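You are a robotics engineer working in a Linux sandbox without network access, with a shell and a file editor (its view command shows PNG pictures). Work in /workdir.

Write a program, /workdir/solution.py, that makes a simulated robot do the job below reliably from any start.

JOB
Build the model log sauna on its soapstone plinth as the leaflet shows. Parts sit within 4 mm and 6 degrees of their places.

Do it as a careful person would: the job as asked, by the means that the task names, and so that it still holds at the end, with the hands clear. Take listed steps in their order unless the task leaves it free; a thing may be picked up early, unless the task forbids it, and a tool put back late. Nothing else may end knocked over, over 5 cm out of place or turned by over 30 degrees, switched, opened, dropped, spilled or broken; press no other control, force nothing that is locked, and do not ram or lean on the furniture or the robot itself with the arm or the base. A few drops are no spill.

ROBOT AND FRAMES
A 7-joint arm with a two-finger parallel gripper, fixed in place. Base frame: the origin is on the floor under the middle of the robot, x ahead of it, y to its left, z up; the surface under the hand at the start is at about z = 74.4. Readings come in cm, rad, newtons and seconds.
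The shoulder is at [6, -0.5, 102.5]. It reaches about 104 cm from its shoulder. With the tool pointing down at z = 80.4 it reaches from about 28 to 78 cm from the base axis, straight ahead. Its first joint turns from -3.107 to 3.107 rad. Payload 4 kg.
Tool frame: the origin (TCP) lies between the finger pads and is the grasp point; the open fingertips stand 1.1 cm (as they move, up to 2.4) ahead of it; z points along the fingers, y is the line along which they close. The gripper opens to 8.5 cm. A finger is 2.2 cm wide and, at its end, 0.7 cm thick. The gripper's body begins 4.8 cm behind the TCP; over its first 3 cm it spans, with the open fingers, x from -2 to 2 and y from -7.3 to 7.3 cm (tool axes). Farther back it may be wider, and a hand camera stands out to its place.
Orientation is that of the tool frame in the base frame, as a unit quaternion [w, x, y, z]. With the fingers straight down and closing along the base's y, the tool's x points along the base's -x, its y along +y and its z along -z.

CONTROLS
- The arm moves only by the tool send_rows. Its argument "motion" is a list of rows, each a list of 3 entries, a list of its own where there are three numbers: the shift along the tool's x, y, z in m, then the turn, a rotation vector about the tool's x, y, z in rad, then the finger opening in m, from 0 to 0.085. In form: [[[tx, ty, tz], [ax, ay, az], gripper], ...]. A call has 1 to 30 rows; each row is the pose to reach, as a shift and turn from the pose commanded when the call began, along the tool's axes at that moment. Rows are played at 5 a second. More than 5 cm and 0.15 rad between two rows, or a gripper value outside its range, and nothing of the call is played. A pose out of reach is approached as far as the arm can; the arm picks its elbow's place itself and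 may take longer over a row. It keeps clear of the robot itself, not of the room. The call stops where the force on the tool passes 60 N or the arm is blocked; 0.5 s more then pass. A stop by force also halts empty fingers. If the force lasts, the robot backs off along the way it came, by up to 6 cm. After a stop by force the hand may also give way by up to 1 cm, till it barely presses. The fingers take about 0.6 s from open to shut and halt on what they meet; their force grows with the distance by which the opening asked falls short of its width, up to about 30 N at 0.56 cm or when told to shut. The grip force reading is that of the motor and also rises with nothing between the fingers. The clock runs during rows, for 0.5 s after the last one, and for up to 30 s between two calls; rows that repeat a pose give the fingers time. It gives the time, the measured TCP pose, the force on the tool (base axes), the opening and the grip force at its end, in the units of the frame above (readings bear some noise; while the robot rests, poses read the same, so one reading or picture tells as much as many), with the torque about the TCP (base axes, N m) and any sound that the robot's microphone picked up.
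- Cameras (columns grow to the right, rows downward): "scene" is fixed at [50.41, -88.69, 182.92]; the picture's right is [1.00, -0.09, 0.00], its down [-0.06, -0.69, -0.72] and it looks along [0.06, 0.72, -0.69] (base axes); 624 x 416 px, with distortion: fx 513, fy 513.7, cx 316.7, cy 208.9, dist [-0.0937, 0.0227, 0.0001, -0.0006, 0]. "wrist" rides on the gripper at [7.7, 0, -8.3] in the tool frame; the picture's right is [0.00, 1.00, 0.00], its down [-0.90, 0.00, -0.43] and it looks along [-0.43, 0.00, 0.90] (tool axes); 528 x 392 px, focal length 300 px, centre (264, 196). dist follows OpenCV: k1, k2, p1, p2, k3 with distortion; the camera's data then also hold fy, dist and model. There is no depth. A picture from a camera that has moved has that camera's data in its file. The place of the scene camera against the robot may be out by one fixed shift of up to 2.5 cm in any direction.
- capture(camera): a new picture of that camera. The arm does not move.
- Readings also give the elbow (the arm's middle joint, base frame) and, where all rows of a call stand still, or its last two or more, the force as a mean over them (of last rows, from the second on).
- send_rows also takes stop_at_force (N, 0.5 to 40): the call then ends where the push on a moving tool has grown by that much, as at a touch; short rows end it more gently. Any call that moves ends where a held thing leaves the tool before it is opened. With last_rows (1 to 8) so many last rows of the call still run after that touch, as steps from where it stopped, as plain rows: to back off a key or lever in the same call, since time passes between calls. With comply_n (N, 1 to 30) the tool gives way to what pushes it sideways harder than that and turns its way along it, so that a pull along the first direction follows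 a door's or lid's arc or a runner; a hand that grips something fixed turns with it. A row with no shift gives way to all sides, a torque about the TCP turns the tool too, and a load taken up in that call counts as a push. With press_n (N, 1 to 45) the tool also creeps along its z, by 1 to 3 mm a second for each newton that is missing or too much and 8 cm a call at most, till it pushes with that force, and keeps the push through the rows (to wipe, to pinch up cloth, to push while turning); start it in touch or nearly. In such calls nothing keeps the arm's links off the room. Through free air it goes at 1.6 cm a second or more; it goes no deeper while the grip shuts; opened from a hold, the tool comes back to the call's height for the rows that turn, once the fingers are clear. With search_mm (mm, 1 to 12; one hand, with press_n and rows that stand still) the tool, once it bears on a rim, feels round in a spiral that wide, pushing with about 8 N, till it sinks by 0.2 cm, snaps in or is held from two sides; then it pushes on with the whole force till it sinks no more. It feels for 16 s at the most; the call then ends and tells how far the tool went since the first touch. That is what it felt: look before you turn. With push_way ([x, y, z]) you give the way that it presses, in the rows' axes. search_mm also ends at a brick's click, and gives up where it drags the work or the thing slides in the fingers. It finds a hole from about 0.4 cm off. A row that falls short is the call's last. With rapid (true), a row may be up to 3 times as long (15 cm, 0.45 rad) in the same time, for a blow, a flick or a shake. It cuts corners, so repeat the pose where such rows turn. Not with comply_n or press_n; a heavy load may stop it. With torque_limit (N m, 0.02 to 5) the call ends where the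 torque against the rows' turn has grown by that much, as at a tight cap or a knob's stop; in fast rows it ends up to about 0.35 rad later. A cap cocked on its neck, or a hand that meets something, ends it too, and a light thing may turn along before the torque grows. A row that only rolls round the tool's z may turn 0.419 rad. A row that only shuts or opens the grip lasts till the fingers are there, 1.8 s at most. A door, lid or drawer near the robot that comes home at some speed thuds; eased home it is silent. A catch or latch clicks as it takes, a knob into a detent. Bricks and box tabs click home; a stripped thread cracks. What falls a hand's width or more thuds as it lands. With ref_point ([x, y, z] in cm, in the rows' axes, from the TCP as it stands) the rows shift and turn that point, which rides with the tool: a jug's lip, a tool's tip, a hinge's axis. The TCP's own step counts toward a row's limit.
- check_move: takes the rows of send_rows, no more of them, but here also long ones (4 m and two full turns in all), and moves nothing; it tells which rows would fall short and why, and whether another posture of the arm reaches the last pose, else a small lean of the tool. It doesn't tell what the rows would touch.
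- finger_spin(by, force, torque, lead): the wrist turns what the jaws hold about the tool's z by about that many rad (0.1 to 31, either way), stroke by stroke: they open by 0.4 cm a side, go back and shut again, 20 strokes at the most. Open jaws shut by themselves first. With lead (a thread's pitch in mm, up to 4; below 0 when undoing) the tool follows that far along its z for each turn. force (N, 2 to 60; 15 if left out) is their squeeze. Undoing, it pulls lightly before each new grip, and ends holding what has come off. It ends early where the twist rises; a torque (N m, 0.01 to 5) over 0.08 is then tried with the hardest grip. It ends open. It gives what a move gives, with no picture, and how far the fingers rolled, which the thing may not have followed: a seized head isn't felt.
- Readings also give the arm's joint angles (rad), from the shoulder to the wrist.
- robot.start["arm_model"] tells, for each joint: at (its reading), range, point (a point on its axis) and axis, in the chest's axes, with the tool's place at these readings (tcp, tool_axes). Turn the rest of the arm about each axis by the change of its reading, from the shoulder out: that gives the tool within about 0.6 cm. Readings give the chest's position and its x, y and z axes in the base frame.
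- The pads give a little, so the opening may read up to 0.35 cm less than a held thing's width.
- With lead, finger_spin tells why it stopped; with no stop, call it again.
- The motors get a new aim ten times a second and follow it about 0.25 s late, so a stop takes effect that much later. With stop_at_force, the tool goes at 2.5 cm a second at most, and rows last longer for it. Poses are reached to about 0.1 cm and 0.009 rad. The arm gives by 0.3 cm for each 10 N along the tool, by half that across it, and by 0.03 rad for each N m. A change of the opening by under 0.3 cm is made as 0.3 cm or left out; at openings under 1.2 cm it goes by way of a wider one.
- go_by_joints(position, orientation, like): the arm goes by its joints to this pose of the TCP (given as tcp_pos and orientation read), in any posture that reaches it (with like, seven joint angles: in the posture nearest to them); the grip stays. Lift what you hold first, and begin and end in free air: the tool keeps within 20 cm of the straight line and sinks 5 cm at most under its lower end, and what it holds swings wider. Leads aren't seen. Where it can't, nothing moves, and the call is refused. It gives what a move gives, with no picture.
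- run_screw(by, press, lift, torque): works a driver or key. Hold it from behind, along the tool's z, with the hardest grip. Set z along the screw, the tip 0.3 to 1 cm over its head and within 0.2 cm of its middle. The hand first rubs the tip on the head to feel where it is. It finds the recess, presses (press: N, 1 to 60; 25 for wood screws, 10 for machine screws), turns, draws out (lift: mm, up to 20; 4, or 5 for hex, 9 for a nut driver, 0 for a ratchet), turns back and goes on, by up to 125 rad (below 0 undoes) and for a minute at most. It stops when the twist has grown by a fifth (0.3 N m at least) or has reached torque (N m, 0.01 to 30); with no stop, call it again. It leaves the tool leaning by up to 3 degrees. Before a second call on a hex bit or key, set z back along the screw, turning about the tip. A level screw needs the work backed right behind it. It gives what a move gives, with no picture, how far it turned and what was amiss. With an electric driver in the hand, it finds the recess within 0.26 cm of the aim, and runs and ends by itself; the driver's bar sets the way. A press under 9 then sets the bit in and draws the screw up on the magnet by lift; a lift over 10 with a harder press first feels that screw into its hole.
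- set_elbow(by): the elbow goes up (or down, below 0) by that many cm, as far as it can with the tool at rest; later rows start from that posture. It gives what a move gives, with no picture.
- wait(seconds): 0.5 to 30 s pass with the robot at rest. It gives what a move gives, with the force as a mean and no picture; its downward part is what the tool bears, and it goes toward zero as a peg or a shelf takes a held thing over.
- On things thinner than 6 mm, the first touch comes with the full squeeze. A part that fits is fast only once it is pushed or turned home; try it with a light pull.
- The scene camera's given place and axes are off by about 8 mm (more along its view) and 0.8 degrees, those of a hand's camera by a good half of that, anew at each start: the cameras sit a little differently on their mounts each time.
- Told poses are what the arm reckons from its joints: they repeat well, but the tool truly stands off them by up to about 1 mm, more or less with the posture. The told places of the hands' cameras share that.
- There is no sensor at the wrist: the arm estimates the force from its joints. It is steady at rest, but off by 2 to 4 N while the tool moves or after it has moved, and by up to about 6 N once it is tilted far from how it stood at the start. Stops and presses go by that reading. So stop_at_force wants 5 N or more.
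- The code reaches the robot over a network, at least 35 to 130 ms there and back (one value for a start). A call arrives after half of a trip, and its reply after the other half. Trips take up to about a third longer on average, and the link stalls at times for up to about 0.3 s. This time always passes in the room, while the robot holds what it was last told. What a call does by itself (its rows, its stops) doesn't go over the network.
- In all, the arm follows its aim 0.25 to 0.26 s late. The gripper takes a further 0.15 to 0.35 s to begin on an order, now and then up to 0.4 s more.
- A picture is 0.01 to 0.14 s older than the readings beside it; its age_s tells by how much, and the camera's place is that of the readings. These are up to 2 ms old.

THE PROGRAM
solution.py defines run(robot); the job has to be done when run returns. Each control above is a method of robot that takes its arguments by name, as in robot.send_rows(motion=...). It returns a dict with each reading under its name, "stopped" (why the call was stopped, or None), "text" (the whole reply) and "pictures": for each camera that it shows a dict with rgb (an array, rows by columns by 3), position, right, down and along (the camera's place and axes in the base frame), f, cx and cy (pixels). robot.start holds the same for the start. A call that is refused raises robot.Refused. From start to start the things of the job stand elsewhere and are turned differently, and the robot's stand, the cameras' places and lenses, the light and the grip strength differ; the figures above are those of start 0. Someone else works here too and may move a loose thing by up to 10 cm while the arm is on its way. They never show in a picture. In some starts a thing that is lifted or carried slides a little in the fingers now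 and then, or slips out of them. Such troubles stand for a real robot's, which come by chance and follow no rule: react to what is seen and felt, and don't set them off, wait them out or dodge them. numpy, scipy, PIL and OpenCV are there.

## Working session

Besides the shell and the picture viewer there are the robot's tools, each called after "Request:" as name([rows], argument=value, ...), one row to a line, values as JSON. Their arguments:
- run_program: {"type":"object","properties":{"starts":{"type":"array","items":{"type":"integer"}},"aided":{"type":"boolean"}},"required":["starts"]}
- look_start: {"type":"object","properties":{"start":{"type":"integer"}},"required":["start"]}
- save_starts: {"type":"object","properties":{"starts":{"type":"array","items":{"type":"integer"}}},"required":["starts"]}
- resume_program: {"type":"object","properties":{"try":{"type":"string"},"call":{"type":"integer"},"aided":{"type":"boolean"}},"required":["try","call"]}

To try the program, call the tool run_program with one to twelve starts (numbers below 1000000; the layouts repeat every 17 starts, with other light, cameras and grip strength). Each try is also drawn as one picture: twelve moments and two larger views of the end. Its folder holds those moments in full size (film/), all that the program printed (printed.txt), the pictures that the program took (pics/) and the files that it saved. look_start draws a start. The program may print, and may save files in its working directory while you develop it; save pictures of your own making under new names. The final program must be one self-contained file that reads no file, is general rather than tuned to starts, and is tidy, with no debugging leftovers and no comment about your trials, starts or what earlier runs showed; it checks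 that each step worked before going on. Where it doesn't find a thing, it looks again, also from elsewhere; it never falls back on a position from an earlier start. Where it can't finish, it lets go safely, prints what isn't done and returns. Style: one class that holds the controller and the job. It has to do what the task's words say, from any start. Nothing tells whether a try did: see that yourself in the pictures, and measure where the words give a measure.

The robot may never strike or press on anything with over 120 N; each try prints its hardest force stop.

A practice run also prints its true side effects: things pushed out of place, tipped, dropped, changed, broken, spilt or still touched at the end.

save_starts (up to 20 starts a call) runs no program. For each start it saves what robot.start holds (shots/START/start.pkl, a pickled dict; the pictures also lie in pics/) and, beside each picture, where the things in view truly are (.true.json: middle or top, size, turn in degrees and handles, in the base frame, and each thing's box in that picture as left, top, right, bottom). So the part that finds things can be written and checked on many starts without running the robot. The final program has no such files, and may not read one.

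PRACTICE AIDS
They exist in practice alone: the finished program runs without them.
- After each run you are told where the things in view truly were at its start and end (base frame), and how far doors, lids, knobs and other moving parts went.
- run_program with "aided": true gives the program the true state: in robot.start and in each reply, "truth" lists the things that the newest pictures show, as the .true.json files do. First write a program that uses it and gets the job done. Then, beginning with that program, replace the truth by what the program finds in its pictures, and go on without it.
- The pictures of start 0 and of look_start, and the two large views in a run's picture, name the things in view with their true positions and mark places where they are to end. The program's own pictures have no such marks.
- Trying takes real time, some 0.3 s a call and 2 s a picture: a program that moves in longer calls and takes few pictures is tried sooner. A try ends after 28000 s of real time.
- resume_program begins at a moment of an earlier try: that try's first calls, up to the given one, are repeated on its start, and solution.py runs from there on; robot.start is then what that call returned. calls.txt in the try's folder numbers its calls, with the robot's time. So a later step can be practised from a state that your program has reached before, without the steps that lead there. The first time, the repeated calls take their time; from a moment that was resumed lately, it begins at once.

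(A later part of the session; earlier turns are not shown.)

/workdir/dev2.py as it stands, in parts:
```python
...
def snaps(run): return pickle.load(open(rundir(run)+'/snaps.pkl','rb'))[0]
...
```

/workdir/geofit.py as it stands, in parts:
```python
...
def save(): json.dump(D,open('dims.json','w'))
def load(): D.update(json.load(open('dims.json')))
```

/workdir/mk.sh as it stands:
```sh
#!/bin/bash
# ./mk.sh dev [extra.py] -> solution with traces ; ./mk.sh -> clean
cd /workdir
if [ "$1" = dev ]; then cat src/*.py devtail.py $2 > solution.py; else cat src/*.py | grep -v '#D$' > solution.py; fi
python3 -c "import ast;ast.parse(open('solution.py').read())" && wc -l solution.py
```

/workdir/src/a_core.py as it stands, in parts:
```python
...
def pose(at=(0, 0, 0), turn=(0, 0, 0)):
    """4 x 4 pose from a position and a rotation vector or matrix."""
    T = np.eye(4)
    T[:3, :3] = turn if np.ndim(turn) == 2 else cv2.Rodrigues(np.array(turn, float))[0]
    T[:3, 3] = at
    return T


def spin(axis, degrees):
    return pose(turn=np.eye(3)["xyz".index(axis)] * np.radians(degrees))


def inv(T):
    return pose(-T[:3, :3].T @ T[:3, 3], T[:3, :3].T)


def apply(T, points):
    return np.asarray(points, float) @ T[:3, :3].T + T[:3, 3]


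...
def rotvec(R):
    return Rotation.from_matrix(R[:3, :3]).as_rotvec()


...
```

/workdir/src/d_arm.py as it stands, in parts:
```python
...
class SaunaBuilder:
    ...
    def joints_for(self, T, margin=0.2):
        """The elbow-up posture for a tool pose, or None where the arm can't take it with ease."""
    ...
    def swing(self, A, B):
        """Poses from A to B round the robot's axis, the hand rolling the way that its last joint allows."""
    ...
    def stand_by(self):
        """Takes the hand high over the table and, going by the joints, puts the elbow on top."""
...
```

```bash
cd /workdir && cat src/g_job.py src/z_run.py devtail.py expB.py
```

```text
    # ------------------------------------------------------------ handling

    def holding(self):
        if self.held and self.gap < self.grasp.width - 0.75:
            self.trace("LOST", self.held.kind, self.tool[:3, 3], self.gap)  #D
            self.held.pose = self.tool @ self.hold
            self.held = None
        return self.held is not None

    def take(self, grasp):
        """Looks at a part from close by, grips it and lifts it. False where it isn't found at its place."""
        part, before = grasp.part, grasp.part.pose
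        self.grasp, self.grip = grasp, grasp.opening
        top = apply(part.pose, part.shape.corners)[:, 2].max() - grasp.tool[2, 3]
        over = self.drawn_in(raised(pose(-4 * grasp.tool[:3, 2]) @ grasp.tool, 9 if part.kind == "roof" else max(5, top + 2)))
        if not self.travel(over) or not self.confirm(part, [self.look()]):
            return self.missed(grasp)
        if apart(part.pose, before)[1] > 90:
            self.trace("NOTE other way round")  #D
            return False
        T = part.pose @ inv(before) @ grasp.tool
        above = self.drawn_in(pose(-3.7 * grasp.way_in) @ T)
        if self.move(above, 2.0) and self.play(self.line(above, T, 1.0) + [T], stop_at_force=TOUCH):
            self.set_grip(grasp.width - 1.2)
            self.trace("  gap", self.gap, self.reply["grip_force"], (inv(T) @ self.tool)[:3, 3], np.array(self.reply["joint angles"]))  #D
            view = self.look()
            lag = inv(view.tool) @ T        # the pads have centred the part and squared it to themselves
            self.hold = pose(lag[:3, 3] * (1, 0, 1), rotvec(lag) * (0, 1, 0)) @ grasp.hold
            if abs(self.gap - grasp.width) < 0.45 and self.check_grip(view):
                self.loose.remove(part)
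                self.held = part
                self.rise(4.5)
                return True
            self.trace("MOVED")  #D
            self.set_grip(grasp.opening)
        self.move(above, 1.5)
        self.move(over)
        return self.missed(grasp)

    def missed(self, grasp):
        self.trace("NOTE missed")  #D
        self.misses.append(grasp.tool)
        self.take_stock(suspect=grasp.part)
        return False

    def hover(self, target):
        """Brings the held part over target; tells the height at which it is just clear of what is there."""
        shape = self.held.shape
        entry = next(up for up in np.arange(0.6, 99, 0.15) if self.room(shape, raised(target, up), 0.3) >= 0.3)
        self.travel(self.drawn_in(raised(target @ inv(self.hold), entry + 2.4)))
        return entry

    def lower(self, goal, height):
        """Brings the held part to that height over goal and lowers it till it is there or touches."""
        T = raised(goal, -0.03) @ inv(self.hold)
        free = self.settle(raised(T, height)) and self.play(self.line(self.aim, T, 0.4) + [T], stop_at_force=TOUCH)
        self.trace("  down", free, self.tool[:3, 3] - T[:3, 3], "%.2f" % apart(T, self.tool)[1], self.reply["wrist_force"])  #D

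    def insert(self, target):
        """Sets the held part on the house. Where it catches, it is lifted a little and tried just beside."""
        part, caught = self.held, []
        entry = height = self.hover(target)
        nudge = np.zeros(3)
        for attempt in range(15):
            view = self.look() if self.holding() else None
            if not view or not self.check_hold(view):
                return False
            if not self.house_stands(view):
                self.house_moved = True
                return False
            if attempt:
                off = apply(part.pose, part.shape.corners) - apply(target, part.shape.corners)
                high = np.abs(off[:, 2]).max()
                self.trace("  seat %.2f" % high, off.mean(0) @ target[:3, :3], nudge)  #D
                if high < 0.36:
                    return True
                if high > entry + 1 and height > entry + 1:
                    return False
                caught.append(off.mean(0) @ target[:3, :3] * (1, 1, 0))
                height = high + 0.3
                nudge = next((n for n in nudges(caught) if self.room(part.shape, raised(target @ pose(n), height), 0.1) > 0), nudge)
            if self.hand_room(self.grasp, target @ inv(self.hold)) < -0.1:
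                self.trace("NOTE no room")  #D
                return False
            self.lower(target @ pose(nudge), height)
        return False

    def let_go(self, spare):
        """Opens the fingers by that much and draws them off the part along their pads."""
        self.set_grip(self.grasp.width + spare)
        self.held.pose = self.tool @ self.hold
        top = apply(self.held.pose, self.held.shape.corners)[:, 2].max() - self.aim[2, 3]
        self.held = None
        self.move(raised(self.aim, top + 3), 1.0)
        self.rise(6)

    def sits(self, part, target):
        """Whether the part just let go of is seen at its place; its pose is brought up to date."""
        part.pose = target
        middle, views = middle_of(part), [self.look()]
        self.loose.append(part)
        if part.shape.colour != "wood":
            side = (heading(self.aim) - self.bearing(middle)) % 180 - 90
            views += filter(None, [self.look_at(middle, side, 0, 25)])
        for free, least, reach in ((FLAT, 0.48, 0.2), (FREE, 0.42, 0.3)):
            if free is FREE:
                self.trace("NOTE second look")  #D
                views += self.look_round(middle)
            trial = thing_of(part.kind, target)
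            support = fit(trial, views, self.known(part), free, edges=(5, 3, 2, 2))
            off, askew = misfit(part.shape, trial.pose, target)
            self.trace("  placed", part.kind, "%.2f %.2f %.1f" % (support, off, askew))  #D
            if support > least and off < reach and askew < 4:
                part.pose = trial.pose
                return True
        self.loose.remove(part)
        return False

    def park(self):
        """Sets the held part on the mat. Whether it is then seen to lie there."""
        part = self.held
        self.rise(next(up for up in range(1, 99) if self.room(part.shape, raised(self.aim @ self.hold, up), 1) >= 1))
        if not self.holding():
            return False
        spot = self.perch() if part.kind == "gable" and abs(self.hold[1, 2]) > 0.9 else self.free_spot()
        self.trace("  park", spot[:3, 3], spot[2, :3])  #D
        height = self.hover(spot)
        for _ in range(3):
            if not self.holding():
                return False
            self.check_hold(self.look())
            if np.abs(apply(part.pose, part.shape.corners) - apply(spot, part.shape.corners))[:, 2].max() < 0.25:
                break
            self.lower(spot, height)
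        if not self.holding():
            return False
        wide = hand_shape(round(min(self.grasp.width + 2, 8.5), 1))
        self.let_go(2 if self.room(wide, self.aim, 0.3) >= 0.3 else RELEASE)
        return self.sits(part, spot)

    def count_in(self, part, target):
        """Books a part as built if it lies at its place."""
        if not np.less(misfit(part.shape, part.pose, target), (0.3, 4)).all():
            return False
        part.pose = part.pose if part.kind == "roof" else target
        self.loose.remove(part)
        self.built.append(part)
        self.misses = []
        return True

    def add(self, kind, seat):
        """One go at putting a part of this kind on its seat."""
        self.trace("  q", np.array(self.reply["joint angles"]))  #D
        if abs(self.reply["joint angles"][2]) > 1.1:
            self.trace("NOTE posture")  #D
            self.stand_by()
        target = self.built[-1].pose @ pose((0, 0, SOCKET_FLOOR)) if kind == "chimney" else self.plinth.pose @ seat
        if any(self.count_in(t, target) for t in self.loose if t.kind == kind):
            self.trace("NOTE found at its place")  #D
            return True
        grasp = self.next_grasp(kind, target)
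        if not grasp:
            self.take_stock()
        if not grasp or not self.take(grasp):
            return False
        part, self.house_moved = grasp.part, False
        square = part.kind == kind and grasp.cost < 2 and upright(part)
        goal = self.seating(grasp, self.hold, target)[1] if square else None
        if goal is not None and self.holding() and self.insert(goal):
            self.let_go(RELEASE)
            if self.sits(part, goal):
                return self.count_in(part, goal)
        parked = self.holding() and self.park()
        if self.house_moved:
            self.trace("NOTE house moved")  #D
            self.find_house()
        if not parked:
            self.take_stock(suspect=part)
        return False

    def build(self):
        self.palette = palette_of([read_picture(self.robot.start["pictures"]["wrist"], self.gap)])
        self.stand_by()
        if not any(self.survey() for _ in range(3)):
            print("Not done: the plinth wasn't found, so nothing is built.")
            return
        outward = self.plinth.pose[:2, 0] @ (self.plinth.pose[:2, 3] - self.shoulder[:2])
        steps = sorted(leaflet_steps(), key=lambda s: (s[0], s[1] == "gable" and s[2][0, 3] * outward < 0))
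        for step, kind, seat in steps:      # the far gable comes first, which leaves the near end free as a perch
            if not any(self.add(kind, seat) for _ in range(12)):
                print(f"Not done: the {kind} of step {step} and all that follows it.")
                break
        self.rise(10)


def run(robot):
    SaunaBuilder(robot).build()


# ---- development only
import pickle, time, traceback
np.set_printoptions(precision=2, suppress=True, linewidth=250)
class Counted:
    def __init__(s, r): s.r = r; s.n = 0; s.start = r.start; s.Refused = r.Refused; s.truth = {}
    def __getattr__(s, name):
        def call(**k):
            s.n += 1; out = getattr(s.r, name)(**k)
            if out.get('truth') and name == 'capture': s.truth[s.n] = out['truth']
            return out
        return call
_log = None; _snaps = {}; _states = {}
def _trace(self, *a): print("%4d" % self.robot.n, *a, file=_log, flush=True)
def _pack(t): return t and (t.kind, t.pose.copy(), t.shape.pieces if t.kind == 'lump' else None)
def _snapshot(self, view):
    _snaps[self.robot.n] = dict(gap=self.gap, grip=self.grip, mount_error=self.mount_error, palette=self.palette, table=self.table, mat=self.mat,
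        plinth=_pack(self.plinth), loose=[_pack(t) for t in self.loose], built=[_pack(t) for t in self.built], held=_pack(self.held),
        hold=getattr(self, 'hold', None), width=self.grasp and self.grasp.width, told=view.told)
SaunaBuilder.trace = _trace; SaunaBuilder.snapshot = _snapshot
def restore(b, st):
    un = lambda p: p and thing_of(p[0], p[1], p[2] and solid(p[2]))
    for k in ('grip', 'mount_error', 'palette', 'table', 'mat', 'hold', 'width'): setattr(b, k, st[k])
    b.plinth = un(st['plinth']); b.held = un(st['held']); b.loose = [un(p) for p in st['loose']]; b.built = [un(p) for p in st['built']]
def run(robot):
    global _log
    _log = open('trace.txt', 'w'); t0 = time.time(); c0 = time.process_time()
    b = SaunaBuilder(Counted(robot))
    try:
        if 'EXPERIMENT' in globals(): EXPERIMENT(b)
        else: b.build()
    except Exception:
        b.trace(traceback.format_exc()); print(traceback.format_exc()[-400:])
    pickle.dump((_snaps, b.robot.truth), open('snaps.pkl', 'wb'))
    print('built', len(b.built), 'calls', b.robot.n, 'real %.0f cpu %.0f' % (time.time() - t0, time.process_time() - c0), 'lost', open('trace.txt').read().count('LOST'))


def EXPERIMENT(b):
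    rng = np.random.default_rng(int(np.asarray(b.robot.start["pictures"]["wrist"]["rgb"], np.int64).sum()))
    todo = sorted([int(rng.integers(2)), *rng.integers(2, 16, 2).tolist(), 16 + int(rng.integers(2)), 18 + int(rng.integers(2))])
    b.trace("NOTE todo", todo)
    take = b.take
    def gremlin(grasp):
        ok = take(grasp); n = len(b.built)
        if ok and b.holding() and n in todo and upright(grasp.part) and grasp.cost < 2:
            todo.remove(n)
            mode = rng.choice(["tilt", "near", "house", "seat"], p=[.5, .1, .25, .15] if n in (0, 1, 16, 17, 19) else [.15, .35, .35, .15])
            seat = b.plinth.pose @ b.seat
            if mode == "seat":
                goal = b.seating(grasp, b.hold, seat)[1]
                if goal is None: return ok
                h = b.hover(goal); b.settle(raised(goal @ inv(b.hold), h * rng.uniform(0.9, 1.3)))
            else:
                for _ in range(50):
                    if mode == "tilt": D = grasp.tool @ spin("x", rng.choice([-1, 1]) * rng.uniform(25, 48) * (0.3 if n == 18 else 1))
                    else: D = (seat if mode == "house" else grasp.turned) @ pose((*rng.uniform(-3, 3, 2), 0)) @ spin("z", rng.uniform(-25, 25) + 180 * rng.integers(2)) @ inv(b.hold)
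                    D = b.drawn_in(raised(D, 6), 68); D = raised(D, -6)
                    if b.joints_for(raised(D, 6)) is not None: break
                b.travel(raised(D, next(up for up in range(40) if b.is_clear(raised(D, up), 1.2))))
            g = b.grip; b.set_grip(grasp.width + (0.9 if mode == "tilt" else 0.4)); b.rise(5); b.set_grip(g)
            b.trace("NOTE dropped", grasp.part.kind, n, mode)
        return ok
    add = b.add
    def add2(kind, seat):
        b.seat = seat
        if b.robot.n > 1500: raise SystemError("long")
        return add(kind, seat)
    b.take, b.add = gremlin, add2
    b.build()
```

```bash
cd /workdir && cat t26.py; echo ------; cat t32.py; echo ------; cat dev2.py; echo -----; cat ev.sh tr.sh sub.py; ls runs | tail -30
```

```text
from dev2 import *
for s in range(102,119):
    b,V,S=ready(s)
    b.loose=b.detect(V,['leaflet','roof'],[b.plinth],rough=True);b.loose=[t for t in b.loose if t.kind!='lump']
    steps=leaflet_steps()
    out=[]
    for end in (0,180):
        b.built=[thing_of(k,b.plinth.pose@T) for _,k,T in steps[:16]+[steps[16 if end==0 else 17]]]
        best=[]
        for shift in (0,-1,1):
            T=b.plinth.pose @ spin("z", end) @ pose((6.5, shift, FLOOR + 6 * COURSE + 2.16)) @ spin("z", 90) @ spin("x", 90)
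            g=b.choose([thing_of('gable',T)],None)
            best.append(None if not g or g.width>5 else '%.1f/%.1f/%d'%(g.cost,b.tightness(g),b.is_clear(raised(pose(-4*g.tool[:3,2])@g.tool,5),.5)))
        out.append(best)
    print(s,round((heading(b.plinth.pose)-b.bearing(b.plinth.pose[:3,3])+180)%360-180),round(np.hypot(*(b.plinth.pose[:2,3]-b.shoulder[:2]))),out,flush=True)
------
from dev2 import *
b,v=at('016_start115',1051);g=b.choose([t for t in b.loose if t.kind=='gable']);b.grasp,b.held,b.hold=g,g.part,g.hold;b.loose.remove(g.part);b.verbose=1
for end in (0,180):
    T = b.plinth.pose @ spin("z", end) @ pose((6.5, 0, FLOOR + 6 * COURSE + 2.16)) @ spin("z", 90) @ spin("x", 90)
    c,s=b.seating(g,g.hold,T);print(end,c,b.room(g.part.shape,raised(T,1),.5),b.choose([thing_of('gable',T)]) is None,[(b.joints_for(T@S@inv(g.hold)),b.hand_room(g,T@S@inv(g.hold))) for S in g.part.shape.same])
------
from dev import *
exec(compile(''.join(open(f).read() for f in sorted(glob.glob('/workdir/src/[d-y]*.py'))),'cls','exec'))
SaunaBuilder.trace=lambda self,*a: print(*a) if getattr(self,'verbose',0) else None
def builder(S): return SaunaBuilder(SimpleNamespace(start=S))
def ready(s):
    L,S=load(s);V=[read_picture(l['pic'],l['gap']) for l in L];b=builder(S)
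    b.mount_error,P=pickle.load(open('/workdir/cal.pkl','rb'))[s];b.plinth=thing_of('plinth',P);b.table=P[2,3]
    b.palette=palette_of(V[:12]);b.prepare(V);b.mat=b.outline_mat(V[:12]);return b,V,S
def onz(v,uv,z):
    r=v.camera[:3,:3]@np.r_[(np.array(uv)-v.centre)/v.f,1];return v.camera[:3,3]+r*(z-v.camera[2,3])/r[2]
import tools
def restore(b, st):
    un = lambda p: p and thing_of(p[0], p[1], p[2] and solid(p[2]))
    for k in ('grip', 'mount_error', 'palette', 'table', 'mat', 'hold', 'width','gap'): setattr(b, k, st[k])
    b.palette=(*b.palette,0.72)[:3];b.plinth = un(st['plinth']); b.held = un(st['held']); b.loose = [un(p) for p in st['loose']]; b.built = [un(p) for p in st['built']]
_S0=None
@functools.cache
def snaps(run): return pickle.load(open(rundir(run)+'/snaps.pkl','rb'))[0]
def rundir(run): return sorted(glob.glob('/workdir/runs/*'+str(run)+'*' if '_' in str(run) else '/workdir/runs/*_start%s'%run))[-1]
def at(run,n,state=None):
    global _S0
    if _S0 is None: _S0=pickle.load(open('/workdir/shots/0/start.pkl','rb'))
    b=builder(_S0);st=snaps(run)[n];restore(b,snaps(run)[state or n]);b.gap=st['gap']
    p=tools.loadpic(sorted(glob.glob(rundir(run)+'/pics/*_wrist.png'),key=lambda f:int(f.split('/')[-1].split('_')[0]))[list(snaps(run)).index(n)-len(snaps(run))]);v=read_picture(p,st['gap']);v.rgb=p['rgb']
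    b.aim=b.tool=v.tool
    return b,b.prepare([v])[0]
-----
#!/bin/bash
# ev.sh RUN start... : unusual lines only (env N, W, FROM)
r=$1; shift
for s in "$@"; do echo "== $s"; awk -v from=${FROM:-0} '$1+0<from && $1 ~ /^[0-9]/{next} /choose/{k=$3} !/stock/{if (st) print st; st=""} /stock/{st=k " " $0} /SLID/{print k, prev} /MOVED|LOST|park|down False|plinth\?|Error|NOTE/{print k, $0} /confirm/{x=($4=="log")?$5:$4; if (x<0.5) print k,$0} /placed/{x=($4=="log")?$5:$4; y=($4=="log")?$6:$5; if (x<0.5||y>0.2) print k,$0} / seat /{if ($3>0.25) print k,$0} {prev=$0} END{if (st) print st}' runs/${r}_start$s/trace.txt | sed 's/  */ /g; s/array//g; s/miss {} extra {} //; s/np.int64//g; s/[(),]//g' | cut -c1-${W:-110} | head -${N:-40}; done
#!/bin/bash
# tr.sh RUN_startN from to [lines] [width]
awk -v f=$2 -v t=$3 '$1>=f && $1<=t' runs/$1/trace.txt | grep -v "  q \|house 0" | sed 's/  */ /g; s/array//g; s/miss {} extra {} //; s/[(),]//g; s/the force on the tool changed.*/force/' | head -${4:-40} | cut -c1-${5:-130}
def sub(f,a,b):
    s=open(f).read();assert s.count(a)==1,(f,a,s.count(a));open(f,'w').write(s.replace(a,b))
013_start135
013_start136
014_start128
014_start135
014_start136
014_start137
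015_start104
015_start105
015_start106
015_start107
015_start108
015_start109
015_start110
015_start111
015_start112
015_start113
015_start114
015_start115
016_start104
016_start105
016_start106
016_start107
016_start108
016_start109
016_start110
016_start111
016_start112
016_start113
016_start114
016_start115
```

```bash
cd /workdir && for s in 108 111 113 115; do echo "=== $s"; grep -n "dropped gable" runs/016_start$s/trace.txt; awk '/dropped gable/{f=1} f' runs/016_start$s/trace.txt | grep -v "  q \|  house\|  hold\|  down" | cut -c1-190 | head -42; done
```

```text
=== 108
262: 618 NOTE dropped gable 16 tilt
 618 NOTE dropped gable 16 tilt
 618 LOST gable [43.78 16.85 89.21] 0.61
 645 stock 14 miss {'gable': 1} extra {} []
 659 NOTE hunt gable plinth 7 None
 675 NOTE hunt gable gable 7 None
 675 choose gable [58.82 17.46 74.99] cost 0.00 0.15 3.4 [0.   0.   5.22] [ 0.  0. -1.]
 678   confirm gable 0.93 0.06 0.2 [ 0.  0. 30.  0.  0.  0.]
 681   gap 1.8 23.0 [-0.02 -0.07 -0.01] [ 0.8   1.    0.94  1.43 -0.84  1.14 -0.34]
 682   gripped 0.69 0.84 0.00 [ 0.03 -0.    0.03]
 685 SLID
 690   seat 0.03 [ 0.04  0.01 -0.02] [0. 0. 0.]
 694   placed gable 0.93 0.04 0.3
 721 stock 14 miss {'gable': 1} extra {} []
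 736 NOTE hunt gable plinth 7 None
 764 stock 14 miss {'gable': 1} extra {} []
 778 NOTE hunt gable plinth 7 None
 806 stock 14 miss {'gable': 1} extra {} []
 821 NOTE hunt gable plinth 7 None
 849 stock 14 miss {'gable': 1} extra {} []
 864 NOTE hunt gable plinth 7 None
 892 stock 14 miss {'gable': 1} extra {} []
 907 NOTE hunt gable plinth 7 None
 935 stock 14 miss {'gable': 1} extra {} []
 950 NOTE hunt gable plinth 7 None
 978 stock 14 miss {'gable': 1} extra {} []
 992 NOTE hunt gable plinth 7 None
1020 stock 14 miss {'gable': 1} extra {} []
1035 NOTE hunt gable plinth 7 None
1063 stock 14 miss {'gable': 1} extra {} []
1077 NOTE hunt gable plinth 7 None
1088   play 0.50 0.3 None []
1090   play 0.50 0.3 None []
1105 stock 14 miss {'gable': 1} extra {} []
1119 NOTE hunt gable plinth 7 None
1132   play 0.56 0.2 None []
1147 stock 14 miss {'gable': 1} extra {} []
1148   play 0.52 0.4 None []
1161 NOTE hunt gable plinth 7 None
1163   play 0.51 0.2 None []
1164   play 0.54 0.2 None []
1166   play 0.51 0.2 None []
1168   play 0.54 0.2 None []
=== 111
284: 624 NOTE dropped gable 17 tilt
 624 NOTE dropped gable 17 tilt
 624 LOST gable [67.04 -9.5  86.85] 0.55
 653 stock 15 miss {'gable': 1} extra {} []
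 667 NOTE hunt gable plinth 7 None
 683 NOTE hunt gable gable 7 None
 714 stock 15 miss {'gable': 1} extra {} []
 728 NOTE hunt gable plinth 7 None
 759 stock 15 miss {'gable': 1} extra {} []
 773 NOTE hunt gable plinth 7 None
 804 stock 15 miss {'gable': 1} extra {} []
 818 NOTE hunt gable plinth 7 None
 849 stock 15 miss {'gable': 1} extra {} []
 863 NOTE hunt gable plinth 7 None
 894 stock 15 miss {'gable': 1} extra {} []
 908 NOTE hunt gable plinth 7 None
 939 stock 15 miss {'gable': 1} extra {} []
 953 NOTE hunt gable plinth 7 None
 984 stock 15 miss {'gable': 1} extra {} []
 998 NOTE hunt gable plinth 7 None
1029 stock 15 miss {'gable': 1} extra {} []
1043 NOTE hunt gable plinth 7 None
1074 stock 15 miss {'gable': 1} extra {} []
1088 NOTE hunt gable plinth 7 None
1119 stock 15 miss {'gable': 1} extra {} []
1133 NOTE hunt gable plinth 7 None
1164 stock 15 miss {'gable': 1, 'chimney': 1} extra {'lump': 1} [('lump', array([58.69,  9.68, 74.58]), array([0., 0., 1.]))]
1168 stock 17 miss {'gable': 1} extra {} []
1183 NOTE hunt gable plinth 7 None
=== 113
242: 560 NOTE dropped gable 17 house
 560 NOTE dropped gable 17 house
 560 LOST gable [30.04 37.64 97.13] 0.56
 591 stock 16 miss {'gable': 1} extra {} []
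 606 NOTE hunt gable plinth 7 (array([31.96, 40.16, 84.93]), array([ 0.  ,  1.  , -0.01]), array([0.18, 0.73]))
 606 choose gable [30.12 37.88 84.95] cost 2.00 23.00 7.4 [-0.   -2.93  1.09] [-0. -0. -1.]
 608   confirm gable 0.76 0.04 0.0 [ 0.  0. 54.  0.  0.  0.]
 611   gap 5.88 44.8 [-0.05 -0.07 -0.03] [ 0.83  0.62 -0.25  1.66  0.18  0.89  1.31]
 612   gripped 0.37 0.84 0.00 [ 0.06 -0.    0.03]
 614 choose gable [29.36 37.85 84.96] cost 0.75 5.76 3.4 [1.04 0.   5.08] [ 0.95  0.31 -0.  ]
 614 choose gable [28.82 38.69 84.96] cost 0.50 5.50 3.4 [0.69 0.   5.16] [ 0.92  0.39 -0.  ]
 614 choose gable [29.91 37.01 84.96] cost 0.75 5.76 3.4 [1.04 0.   5.08] [ 0.95  0.31 -0.  ]
 614   park [29.36 37.85 84.96] [0. 1. 0.]
 624   placed gable 0.79 0.12 0.1
 624 choose gable [29.39 37.74 84.96] cost 0.75 5.76 3.4 [1.04 0.   5.08] [ 0.95  0.31 -0.  ]
 626   play 3.34 3.8 None ["out of reach, approached as far as the arm can: row 6 (row 6: the arm would meet the robot's body; short by 0.7 cm and 0.07 rad)"]
 626 NOTE missed
 657 stock 16 miss {'gable': 1} extra {} []
 672 NOTE hunt gable plinth 7 (array([26.9 , 36.16, 84.93]), array([0.  , 1.  , 0.02]), array([0.25, 0.82]))
 672 choose gable [29.36 37.76 84.89] cost 0.75 8.76 3.4 [1.04 0.   5.08] [ 0.95  0.31 -0.02]
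 674   play 2.86 2.5 None ["out of reach, approached as far as the arm can: row 7 (row 7: the arm would meet the robot's body; short by 1.9 cm and 0.052 rad)"]
 674 NOTE missed
 705 stock 16 miss {'gable': 1} extra {} []
 720 NOTE hunt gable plinth 7 (array([26.91, 36.16, 84.91]), array([-0.  ,  1.  ,  0.01]), array([0.26, 0.84]))
 720 choose gable [29.36 37.76 84.87] cost 0.75 11.76 3.4 [1.04 0.   5.08] [ 0.95  0.31 -0.01]
 722   play 2.81 2.6 None ["out of reach, approached as far as the arm can: row 7 (row 7: the arm would meet the robot's body; short by 1.9 cm and 0.052 rad)"]
 722 NOTE missed
 753 stock 16 miss {'gable': 1} extra {} []
 768 NOTE hunt gable plinth 7 (array([26.92, 36.17, 84.94]), array([0.  , 1.  , 0.01]), array([0.26, 0.82]))
 768 choose gable [29.38 37.77 84.9 ] cost 0.75 5.76 3.4 [-1.04  0.    5.08] [ 0.95  0.31 -0.01]
 769   play 2.35 1.2 None ["out of reach, approached as far as the arm can: row 25 (row 25: the arm would meet the robot's body; short by 1.2 cm and 0.017 rad)"]
 769 NOTE missed
 801 stock 16 miss {'gable': 1} extra {} []
 816 NOTE hunt gable plinth 7 (array([26.92, 36.16, 84.93]), array([ 0.  , -1.  ,  0.01]), array([0.26, 0.83]))
 816 choose gable [29.37 37.76 84.88] cost 0.75 8.76 3.4 [-1.04  0.    5.08] [ 0.95  0.31 -0.01]
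 817   play 2.36 1.8 None ["out of reach, approached as far as the arm can: row 25 (row 25: the arm would meet the robot's body; short by 1.2 cm and 0.017 rad)"]
 817 NOTE missed
 849 stock 16 miss {'gable': 1} extra {} []
 864 NOTE hunt gable plinth 7 (array([26.91, 36.17, 84.93]), array([0.  , 1.  , 0.01]), array([0.25, 0.83]))
 864 choose gable [29.37 37.77 84.89] cost 0.75 11.76 3.4 [-1.04  0.    5.08] [ 0.95  0.31 -0.01]
 865   play 2.28 1.2 None ["out of reach, approached as far as the arm can: row 25 (row 25: the arm would meet the robot's body; short by 1.1 cm and 0.017 rad)"]
 865 NOTE missed
 897 stock 16 miss {'gable': 1} extra {} []
=== 115
298: 768 NOTE dropped gable 16 tilt
 768 NOTE dropped gable 16 tilt
 768 LOST gable [59.52  6.38 87.13] 0.55
 797 stock 15 miss {} extra {} [('gable', array([60.21, -3.7 , 75.81]), array([0., 1., 0.])), ('gable', array([57.48,  6.34, 75.81]), array([0., 1., 0.]))]
 810 stock 21 miss {} extra {} [('gable', array([57.49,  6.36, 75.81]), array([0., 1., 0.])), ('gable', array([60.14, -3.66, 75.81]), array([0., 1., 0.]))]
 827 stock 27 miss {} extra {} [('gable', array([60.15, -3.68, 75.81]), array([0., 1., 0.])), ('gable', array([57.49,  6.37, 75.81]), array([0., 1., 0.]))]
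 827 choose gable [60.15 -3.68 75.81] cost 2.00 23.00 7.4 [ 0.   -2.93  1.34] [ 0. -0. -1.]
 829   confirm gable 0.64 0.04 0.1 [ 0.  0. 53.  0.  0.  0.]
 832   gap 5.87 43.2 [-0.18 -0.05  0.02] [-0.32  0.94 -0.4   1.38  0.41  0.9   0.67]
 833   gripped 0.71 0.69 0.00 [ 0.15  0.   -0.01]
 835 choose gable [53.39 23.23 86.23] cost 1.25 6.42 3.4 [1.69 0.   4.84] [-0.26  0.97 -0.  ]
 835 choose gable [52.63 22.58 86.23] cost 1.25 6.29 3.4 [1.69 0.   4.84] [-0.26  0.97 -0.  ]
 835 choose gable [54.16 23.87 86.23] cost 1.50 7.03 3.4 [2.   0.   4.68] [-0.18  0.98 -0.  ]
 835   park [53.39 23.23 86.23] [0. 1. 0.]
 846   placed gable 0.69 0.09 0.0
 846 choose gable [53.48 23.2  86.23] cost 1.25 6.69 3.4 [1.69 0.   4.84] [-0.26  0.97 -0.  ]
 849   confirm gable 0.69 0.29 0.1 [ 0.  0. 48.  0.  0.  0.]
 852   gap 1.8 42.3 [ 0.01 -0.02 -0.02] [-0.26  1.36 -0.13  1.16 -1.09  1.75 -2.18]
 853   gripped 0.40 0.60 0.00 [-0.02 -0.    0.02]
 855   park [60.86 36.66 74.91] [0. 0. 1.]
 866   placed gable 0.92 0.06 0.0
 866 choose gable [60.86 36.71 74.91] cost 0.00 0.03 3.4 [0.   0.   5.22] [ 0.  0. -1.]
 869   confirm gable 0.77 0.08 0.1 [ 0.  0. 30.  0.  0.  0.]
 872   gap 1.8 43.1 [-0.05 -0.06  0.01] [ 0.45  1.1  -0.39  0.87  0.37  1.23  1.39]
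 873   gripped 0.63 0.73 0.00 [ 0.04 -0.    0.01]
 875   play 11.84 63.5 stopped in row 7: the held thing left the tool; the commanded pose is now the measured one []
 875 LOST gable [59.37 33.25 93.71] 0.55
 902 stock 14 miss {} extra {} [('gable', array([57.49,  6.4 , 75.81]), array([0., 1., 0.])), ('gable', array([60.54, 36.87, 75.81]), array([0., 1., 0.]))]
 910 stock 18 miss {} extra {} [('gable', array([57.46,  6.42, 75.81]), array([0., 1., 0.])), ('gable', array([60.56, 36.87, 75.81]), array([0., 1., 0.]))]
 920 stock 22 miss {} extra {} [('gable', array([57.44,  6.35, 75.81]), array([0., 1., 0.])), ('gable', array([60.59, 36.83, 75.81]), array([0., 1., 0.]))]
 920 choose gable [60.59 36.83 75.81] cost 2.00 23.00 7.4 [-0.   -2.93  1.34] [ 0.  0. -1.]
 922   confirm gable 0.67 0.06 0.1 [ 0.  0. 53.  0.  0.  0.]
 925   gap 5.87 42.5 [ 0.03 -0.02  0.01] [ 0.57  1.19 -0.08  0.71  0.08  1.25  1.51]
 926   gripped 0.66 0.63 0.00 [-0.02  0.    0.01]
 928 choose gable [53.39 23.23 86.23] cost 1.25 6.53 3.4 [1.69 0.   4.84] [-0.26  0.97 -0.  ]
 928 choose gable [52.63 22.58 86.23] cost 1.25 6.29 3.4 [1.69 0.   4.84] [-0.26  0.97 -0.  ]
 928 choose gable [54.16 23.87 86.23] cost 1.50 7.14 3.4 [2.   0.   4.68] [-0.18  0.98 -0.  ]
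 928   park [53.39 23.23 86.23] [0. 1. 0.]
 937   placed gable 0.61 0.05 0.0
 937 choose gable [53.38 23.18 86.23] cost 1.25 6.54 3.4 [1.69 0.   4.84] [-0.26  0.97 -0.  ]
 940   confirm gable 0.66 0.28 0.2 [ 0.  0. 47.  0.  0.  0.]
 943   gap 1.8 43.0 [ 0.08 -0.04 -0.02] [-0.26  1.36 -0.14  1.16 -1.09  1.75 -2.19]
 944   gripped 0.38 0.63 0.00 [-0.07 -0.    0.02]
```

```bash
cd /workdir && ls runs/016_start108 runs/016_start108/film | head -40; cat > t33.py <<'E'
import pickle,sys
for s in (108,111):
    sn,tr=pickle.load(open(f'runs/016_start{s}/snaps.pkl','rb'))
    last={}
    for n in sorted(tr):
        if n>640 and n<760:
            for t in tr[n]:
                if 'gable' in t['name'] or 'roof' in t['name']: last.setdefault(t['name'],[]).append((n,{k:v for k,v in t.items() if k not in('name',)}))
    for k,v in last.items(): print(s,k,v[0],v[-1][0])
E
python3 t33.py
```

```text
runs/016_start108:
calls.txt
film
film.png
pics
printed.txt
snaps.pkl
solution.py
trace.txt

runs/016_start108/film:
00_0s.png
01_67s.png
02_136s.png
03_237s.png
04_380s.png
05_594s.png
06_955s.png
07_1179s.png
08_1459s.png
09_1796s.png
10_2212s.png
11_2674s.png
108 log gable (641, {'centre': [35.8, -17.3, 1.9], 'size': [14.0, 1.8, 5.9], 'yaw': -169.0, 'tilt': 90, 'foot_top_z': [1.0, 2.8]}) 758
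111 log gable (641, {'centre': [55.5, 28.1, 86.6], 'size': [14.0, 1.8, 5.9], 'yaw': -138.0, 'tilt': 0, 'foot_top_z': [83.7, 89.6]}) 759
```

```bash
cd /workdir && cat > expC.py <<'E'


def EXPERIMENT(b):
    b.stand_by()
    print(b.limits.round(2).tolist(), b.hand_length, b.shoulder)
    for z in (84.5, 90):
        for roll in (90, -90):
            for yaw in (0, 30, 60, 90):
                out = ""
                for r in (26, 28, 30, 32, 34, 36, 38, 41):
                    R = spin("z", yaw) @ spin("y", 90) @ spin("z", roll)
                    T = pose((*(b.shoulder[:2] + (r, 0) + R[:2, 2] * b.hand_length), z)) @ R
                    path = b.swing(b.aim, T)
                    path = path[::-1][::1 + len(path) // 15][::-1]
                    back = inv(b.aim)
                    rows = [[(P[:3, 3] / 100).tolist(), rotvec(P).tolist(), 0.05] for P in (back @ P for P in path)]
                    try: t = b.robot.check_move(motion=rows)["text"]
                    except b.robot.Refused as e: t = "refused"
                    out += " %d%s%s" % (r, "B" if "body" in t else "R" if "refused" in t else "s" if "short by" in t else "+", "" if b.joints_for(T) is not None else "n")
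                print(z, roll, yaw, out)
    print(t[:300])
E
./mk.sh dev expC.py
```

```text
1608 solution.py
```

Request:
run_program(starts=[113], aided=true)

```text
start 113: the program ran to its end; ended at 12 s after 130 calls; force stops 0; side effects: none; picture: runs/017_start113/film.png
truly, at the start (base frame, cm): soapstone plinth middle [35.0, 41.2, 74.9], turned 33.0 degrees; short log middle [-13.2, 55.2, 74.8], turned -51.0 degrees; short log middle [4.2, 42.7, 74.8], turned -40.0 degrees; short log middle [-4.5, 56.2, 74.8], turned -34.0 degrees; short log middle [8.4, 44.8, 74.8], turned -42.0 degrees; short log middle [-1.4, 60.1, 74.8], turned -47.0 degrees; short log middle [11.8, 47.0, 74.8], turned -40.0 degrees; long log middle [4.1, 62.2, 74.8], turned -46.0 degrees; long log middle [5.4, 68.5, 74.8], turned -39.0 degrees; long log middle [8.4, 72.7, 74.8], turned -42.0 degrees; long log middle [25.6, 77.1, 74.8], turned 67.0 degrees; stub log middle [25.2, 56.4, 74.8], turned -52.0 degrees; stub log middle [28.8, 62.7, 74.8], turned 175.0 degrees; stub log middle [20.0, 30.5, 74.8], turned -176.0 degrees; stub log middle [14.1, 79.0, 74.8], turned 10.0 degrees; log gable middle [31.2, 20.2, 76.5], turned -65.0 degrees
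truly, at the end (base frame, cm): soapstone plinth middle [35.0, 41.2, 74.9], turned 33.0 degrees; short log middle [-13.2, 55.2, 74.8], turned -51.0 degrees; short log middle [4.2, 42.7, 74.8], turned -40.0 degrees; short log middle [-4.5, 56.2, 74.8], turned -34.0 degrees; short log middle [8.4, 44.8, 74.8], turned -42.0 degrees; short log middle [-1.4, 60.1, 74.8], turned -47.0 degrees; short log middle [11.8, 47.0, 74.8], turned -40.0 degrees; long log middle [4.1, 62.2, 74.8], turned -46.0 degrees; long log middle [5.4, 68.5, 74.8], turned -39.0 degrees; long log middle [8.4, 72.7, 74.8], turned -42.0 degrees; long log middle [25.6, 77.1, 74.8], turned 67.0 degrees; stub log middle [25.2, 56.4, 74.8], turned -52.0 degrees; stub log middle [28.8, 62.7, 74.8], turned 175.0 degrees; stub log middle [20.0, 30.5, 74.8], turned -176.0 degrees; stub log middle [14.1, 79.0, 74.8], turned 10.0 degrees; log gable middle [31.2, 20.2, 76.5], turned -65.0 degrees
[[-3.05, 3.05], [-2.2, 2.2], [-3.05, 3.05], [0.03, 2.53], [-3.05, 3.05], [-2.04, 2.04], [-3.05, 3.05]] 30.950032310160857 [  6.     0.   102.48]
84.5 90 0  26+n 28+n 30+n 32+n 34+n 36+n 38+n 41+n
84.5 90 30  26+n 28+n 30+n 32+n 34+n 36+n 38+n 41+n
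84.5 90 60  26+n 28+n 30+n 32+n 34+n 36+n 38+n 41+n
84.5 90 90  26+ 28+ 30+ 32+ 34+ 36+ 38+ 41+
84.5 -90 0  26+n 28+n 30+n 32+n 34+n 36+n 38+n 41+n
84.5 -90 30  26+n 28+n 30+n 32+n 34+n 36+n 38+n 41+n
84.5 -90 60  26+n 28+n 30+n 32+n 34+n 36+n 38+n 41+n
84.5 -90 90  26+ 28+ 30+ 32+ 34+ 36+ 38+ 41+
90 90 0  26+n 28+n 30+n 32+n 34+n 36+n 38+n 41+n
90 90 30  26+n 28+n 30+n 32+n 34+n 36+n 38+n 41+n
90 90 60  26+n 28+n 30+n 32+n 34+n 36+n 38+n 41+n
90 90 90  26+n 28+ 30+ 32+ 34+ 36+ 38+ 41+
90 -90 0  26+n 28+n 30+n 32+n 34+n 36+n 38+n 41+n
90 -90 30  26+n 28+n 30+n 32+n 34+n 36+n 38+n 41+n
90 -90 60  26+n 28+n 30+n 32+n 34+n 36+n 38+n 41+n
90 -90 90  26+n 28+ 30+ 32+ 34+ 36+ 38+ 41+
every row is in reach
built 0 calls 130 real 16 cpu 1 lost 0
```

```bash
cd /workdir && cat > expC.py <<'E'


def EXPERIMENT(b):
    b.stand_by()
    for z in (84.5, 91):
        for bear in (-120, -90, -60, 45, 60, 75, 90, 105, 120, 135):
            for roll in (90, -90):
                out = ""
                yaw = bear - np.sign(bear) * 95
                for r in (26, 28, 30, 32, 34, 36, 38, 41):
                    R = spin("z", yaw) @ spin("y", 90) @ spin("z", roll)
                    T = pose((*(b.shoulder[:2] + apply(spin("z", bear), (r, 0, 0))[:2] + R[:2, 2] * b.hand_length), z)) @ R
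                    path = b.swing(b.aim, T)
                    path = path[::-1][::1 + len(path) // 25][::-1]
                    back = inv(b.aim)
                    rows = [[(P[:3, 3] / 100).tolist(), rotvec(P).tolist(), 0.05] for P in (back @ P for P in path)]
                    try: t = b.robot.check_move(motion=rows)["text"]
                    except b.robot.Refused as e: t = "refused"
                    out += " %d%s%s" % (r, "B" if "body" in t else "R" if "refused" in t else "+" if "every row" in t else "s", "" if b.joints_for(T) is not None else "n")
                print(z, bear, roll, out)
E
./mk.sh dev expC.py; python3 -c "
from PIL import Image
Image.open('runs/016_start113/film/00_0s.png').save('v/m.png')"
```

```text
1607 solution.py
```

Request:
run_program(starts=[113], aided=true)

```text
start 113: the program ran to its end; ended at 20 s after 322 calls; force stops 0; side effects: none; picture: runs/018_start113/film.png
truly, at the start (base frame, cm): soapstone plinth middle [35.0, 41.2, 74.9], turned 33.0 degrees; short log middle [-13.2, 55.2, 74.8], turned -51.0 degrees; short log middle [4.2, 42.7, 74.8], turned -40.0 degrees; short log middle [-4.5, 56.2, 74.8], turned -34.0 degrees; short log middle [8.4, 44.8, 74.8], turned -42.0 degrees; short log middle [-1.4, 60.1, 74.8], turned -47.0 degrees; short log middle [11.8, 47.0, 74.8], turned -40.0 degrees; long log middle [4.1, 62.2, 74.8], turned -46.0 degrees; long log middle [5.4, 68.5, 74.8], turned -39.0 degrees; long log middle [8.4, 72.7, 74.8], turned -42.0 degrees; long log middle [25.6, 77.1, 74.8], turned 67.0 degrees; stub log middle [25.2, 56.4, 74.8], turned -52.0 degrees; stub log middle [28.8, 62.7, 74.8], turned 175.0 degrees; stub log middle [20.0, 30.5, 74.8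], turned -176.0 degrees; stub log middle [14.1, 79.0, 74.8], turned 10.0 degrees; log gable middle [31.2, 20.2, 76.5], turned -65.0 degrees
truly, at the end (base frame, cm): soapstone plinth middle [35.0, 41.2, 74.9], turned 33.0 degrees; short log middle [-13.2, 55.2, 74.8], turned -51.0 degrees; short log middle [4.2, 42.7, 74.8], turned -40.0 degrees; short log middle [-4.5, 56.2, 74.8], turned -34.0 degrees; short log middle [8.4, 44.8, 74.8], turned -42.0 degrees; short log middle [-1.4, 60.1, 74.8], turned -47.0 degrees; short log middle [11.8, 47.0, 74.8], turned -40.0 degrees; long log middle [4.1, 62.2, 74.8], turned -46.0 degrees; long log middle [5.4, 68.5, 74.8], turned -39.0 degrees; long log middle [8.4, 72.7, 74.8], turned -42.0 degrees; long log middle [25.6, 77.1, 74.8], turned 67.0 degrees; stub log middle [25.2, 56.4, 74.8], turned -52.0 degrees; stub log middle [28.8, 62.7, 74.8], turned 175.0 degrees; stub log middle [20.0, 30.5, 74.8], turned -176.0 degrees; stub log middle [14.1, 79.0, 74.8], turned 10.0 degrees; log gable middle [31.2, 20.2, 76.5], turned -65.0 degrees
84.5 -120 90  26+ 28+ 30+ 32+ 34+ 36s 38s 41s
84.5 -120 -90  26s 28s 30s 32s 34s 36s 38s 41s
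84.5 -90 90  26+ 28+ 30+ 32+ 34+ 36+ 38+ 41+
84.5 -90 -90  26+ 28+ 30+ 32+ 34+ 36+ 38+ 41+
84.5 -60 90  26+ 28+ 30+ 32+ 34+ 36+ 38+ 41+
84.5 -60 -90  26+ 28+ 30+ 32+ 34+ 36+ 38+ 41+
84.5 45 90  26+ 28+ 30+ 32+ 34+ 36+ 38+ 41+
84.5 45 -90  26+ 28+ 30+ 32+ 34+ 36+ 38+ 41+
84.5 60 90  26+ 28+ 30+ 32+ 34+ 36+ 38+ 41+
84.5 60 -90  26+ 28+ 30+ 32+ 34+ 36+ 38+ 41+
84.5 75 90  26+ 28+ 30+ 32+ 34+ 36+ 38+ 41+
84.5 75 -90  26+ 28+ 30+ 32+ 34+ 36+ 38+ 41+
84.5 90 90  26+ 28+ 30+ 32+ 34+ 36+ 38+ 41+
84.5 90 -90  26s 28s 30s 32s 34s 36s 38s 41s
84.5 105 90  26+ 28+ 30+ 32+ 34+ 36+ 38+ 41+
84.5 105 -90  26s 28s 30s 32s 34s 36s 38s 41+
84.5 120 90  26B 28B 30+ 32+ 34+ 36+ 38+ 41+
84.5 120 -90  26s 28s 30s 32s 34s 36s 38s 41+
84.5 135 90  26B 28B 30B 32B 34B 36B 38B 41B
84.5 135 -90  26s 28s 30s 32s 34s 36s 38B 41B
91 -120 90  26+n 28+n 30+ 32+ 34+ 36+ 38s 41s
91 -120 -90  26sn 28sn 30s 32s 34s 36s 38s 41s
91 -90 90  26+n 28+n 30+ 32+ 34+ 36+ 38+ 41+
91 -90 -90  26+n 28+n 30+ 32+ 34+ 36+ 38+ 41+
91 -60 90  26+n 28+n 30+ 32+ 34+ 36+ 38+ 41+
91 -60 -90  26+n 28+n 30+ 32+ 34+ 36+ 38+ 41+
91 45 90  26+n 28+n 30+ 32+ 34+ 36+ 38+ 41+
91 45 -90  26+n 28+n 30+ 32+ 34+ 36+ 38+ 41+
91 60 90  26+n 28+n 30+ 32+ 34+ 36+ 38+ 41+
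91 60 -90  26+n 28+n 30+ 32+ 34+ 36+ 38+ 41+
91 75 90  26+n 28+n 30+ 32+ 34+ 36+ 38+ 41+
91 75 -90  26+n 28+n 30+ 32+ 34+ 36+ 38+ 41+
91 90 90  26+n 28+n 30+ 32+ 34+ 36+ 38+ 41+
91 90 -90  26sn 28sn 30s 32s 34s 36s 38s 41s
91 105 90  26+n 28+n 30+ 32+ 34+ 36+ 38+ 41+
91 105 -90  26sn 28sn 30s 32s 34s 36s 38s 41+
91 120 90  26Bn 28Bn 30+ 32+ 34+ 36+ 38+ 41+
91 120 -90  26sn 28sn 30s 32s 34s 36s 38+ 41+
91 135 90  26Bn 28Bn 30B 32B 34B 36B 38B 41B
91 135 -90  26sn 28sn 30s 32s 34s 36B 38B 41B
built 0 calls 322 real 93 cpu 2 lost 0
```

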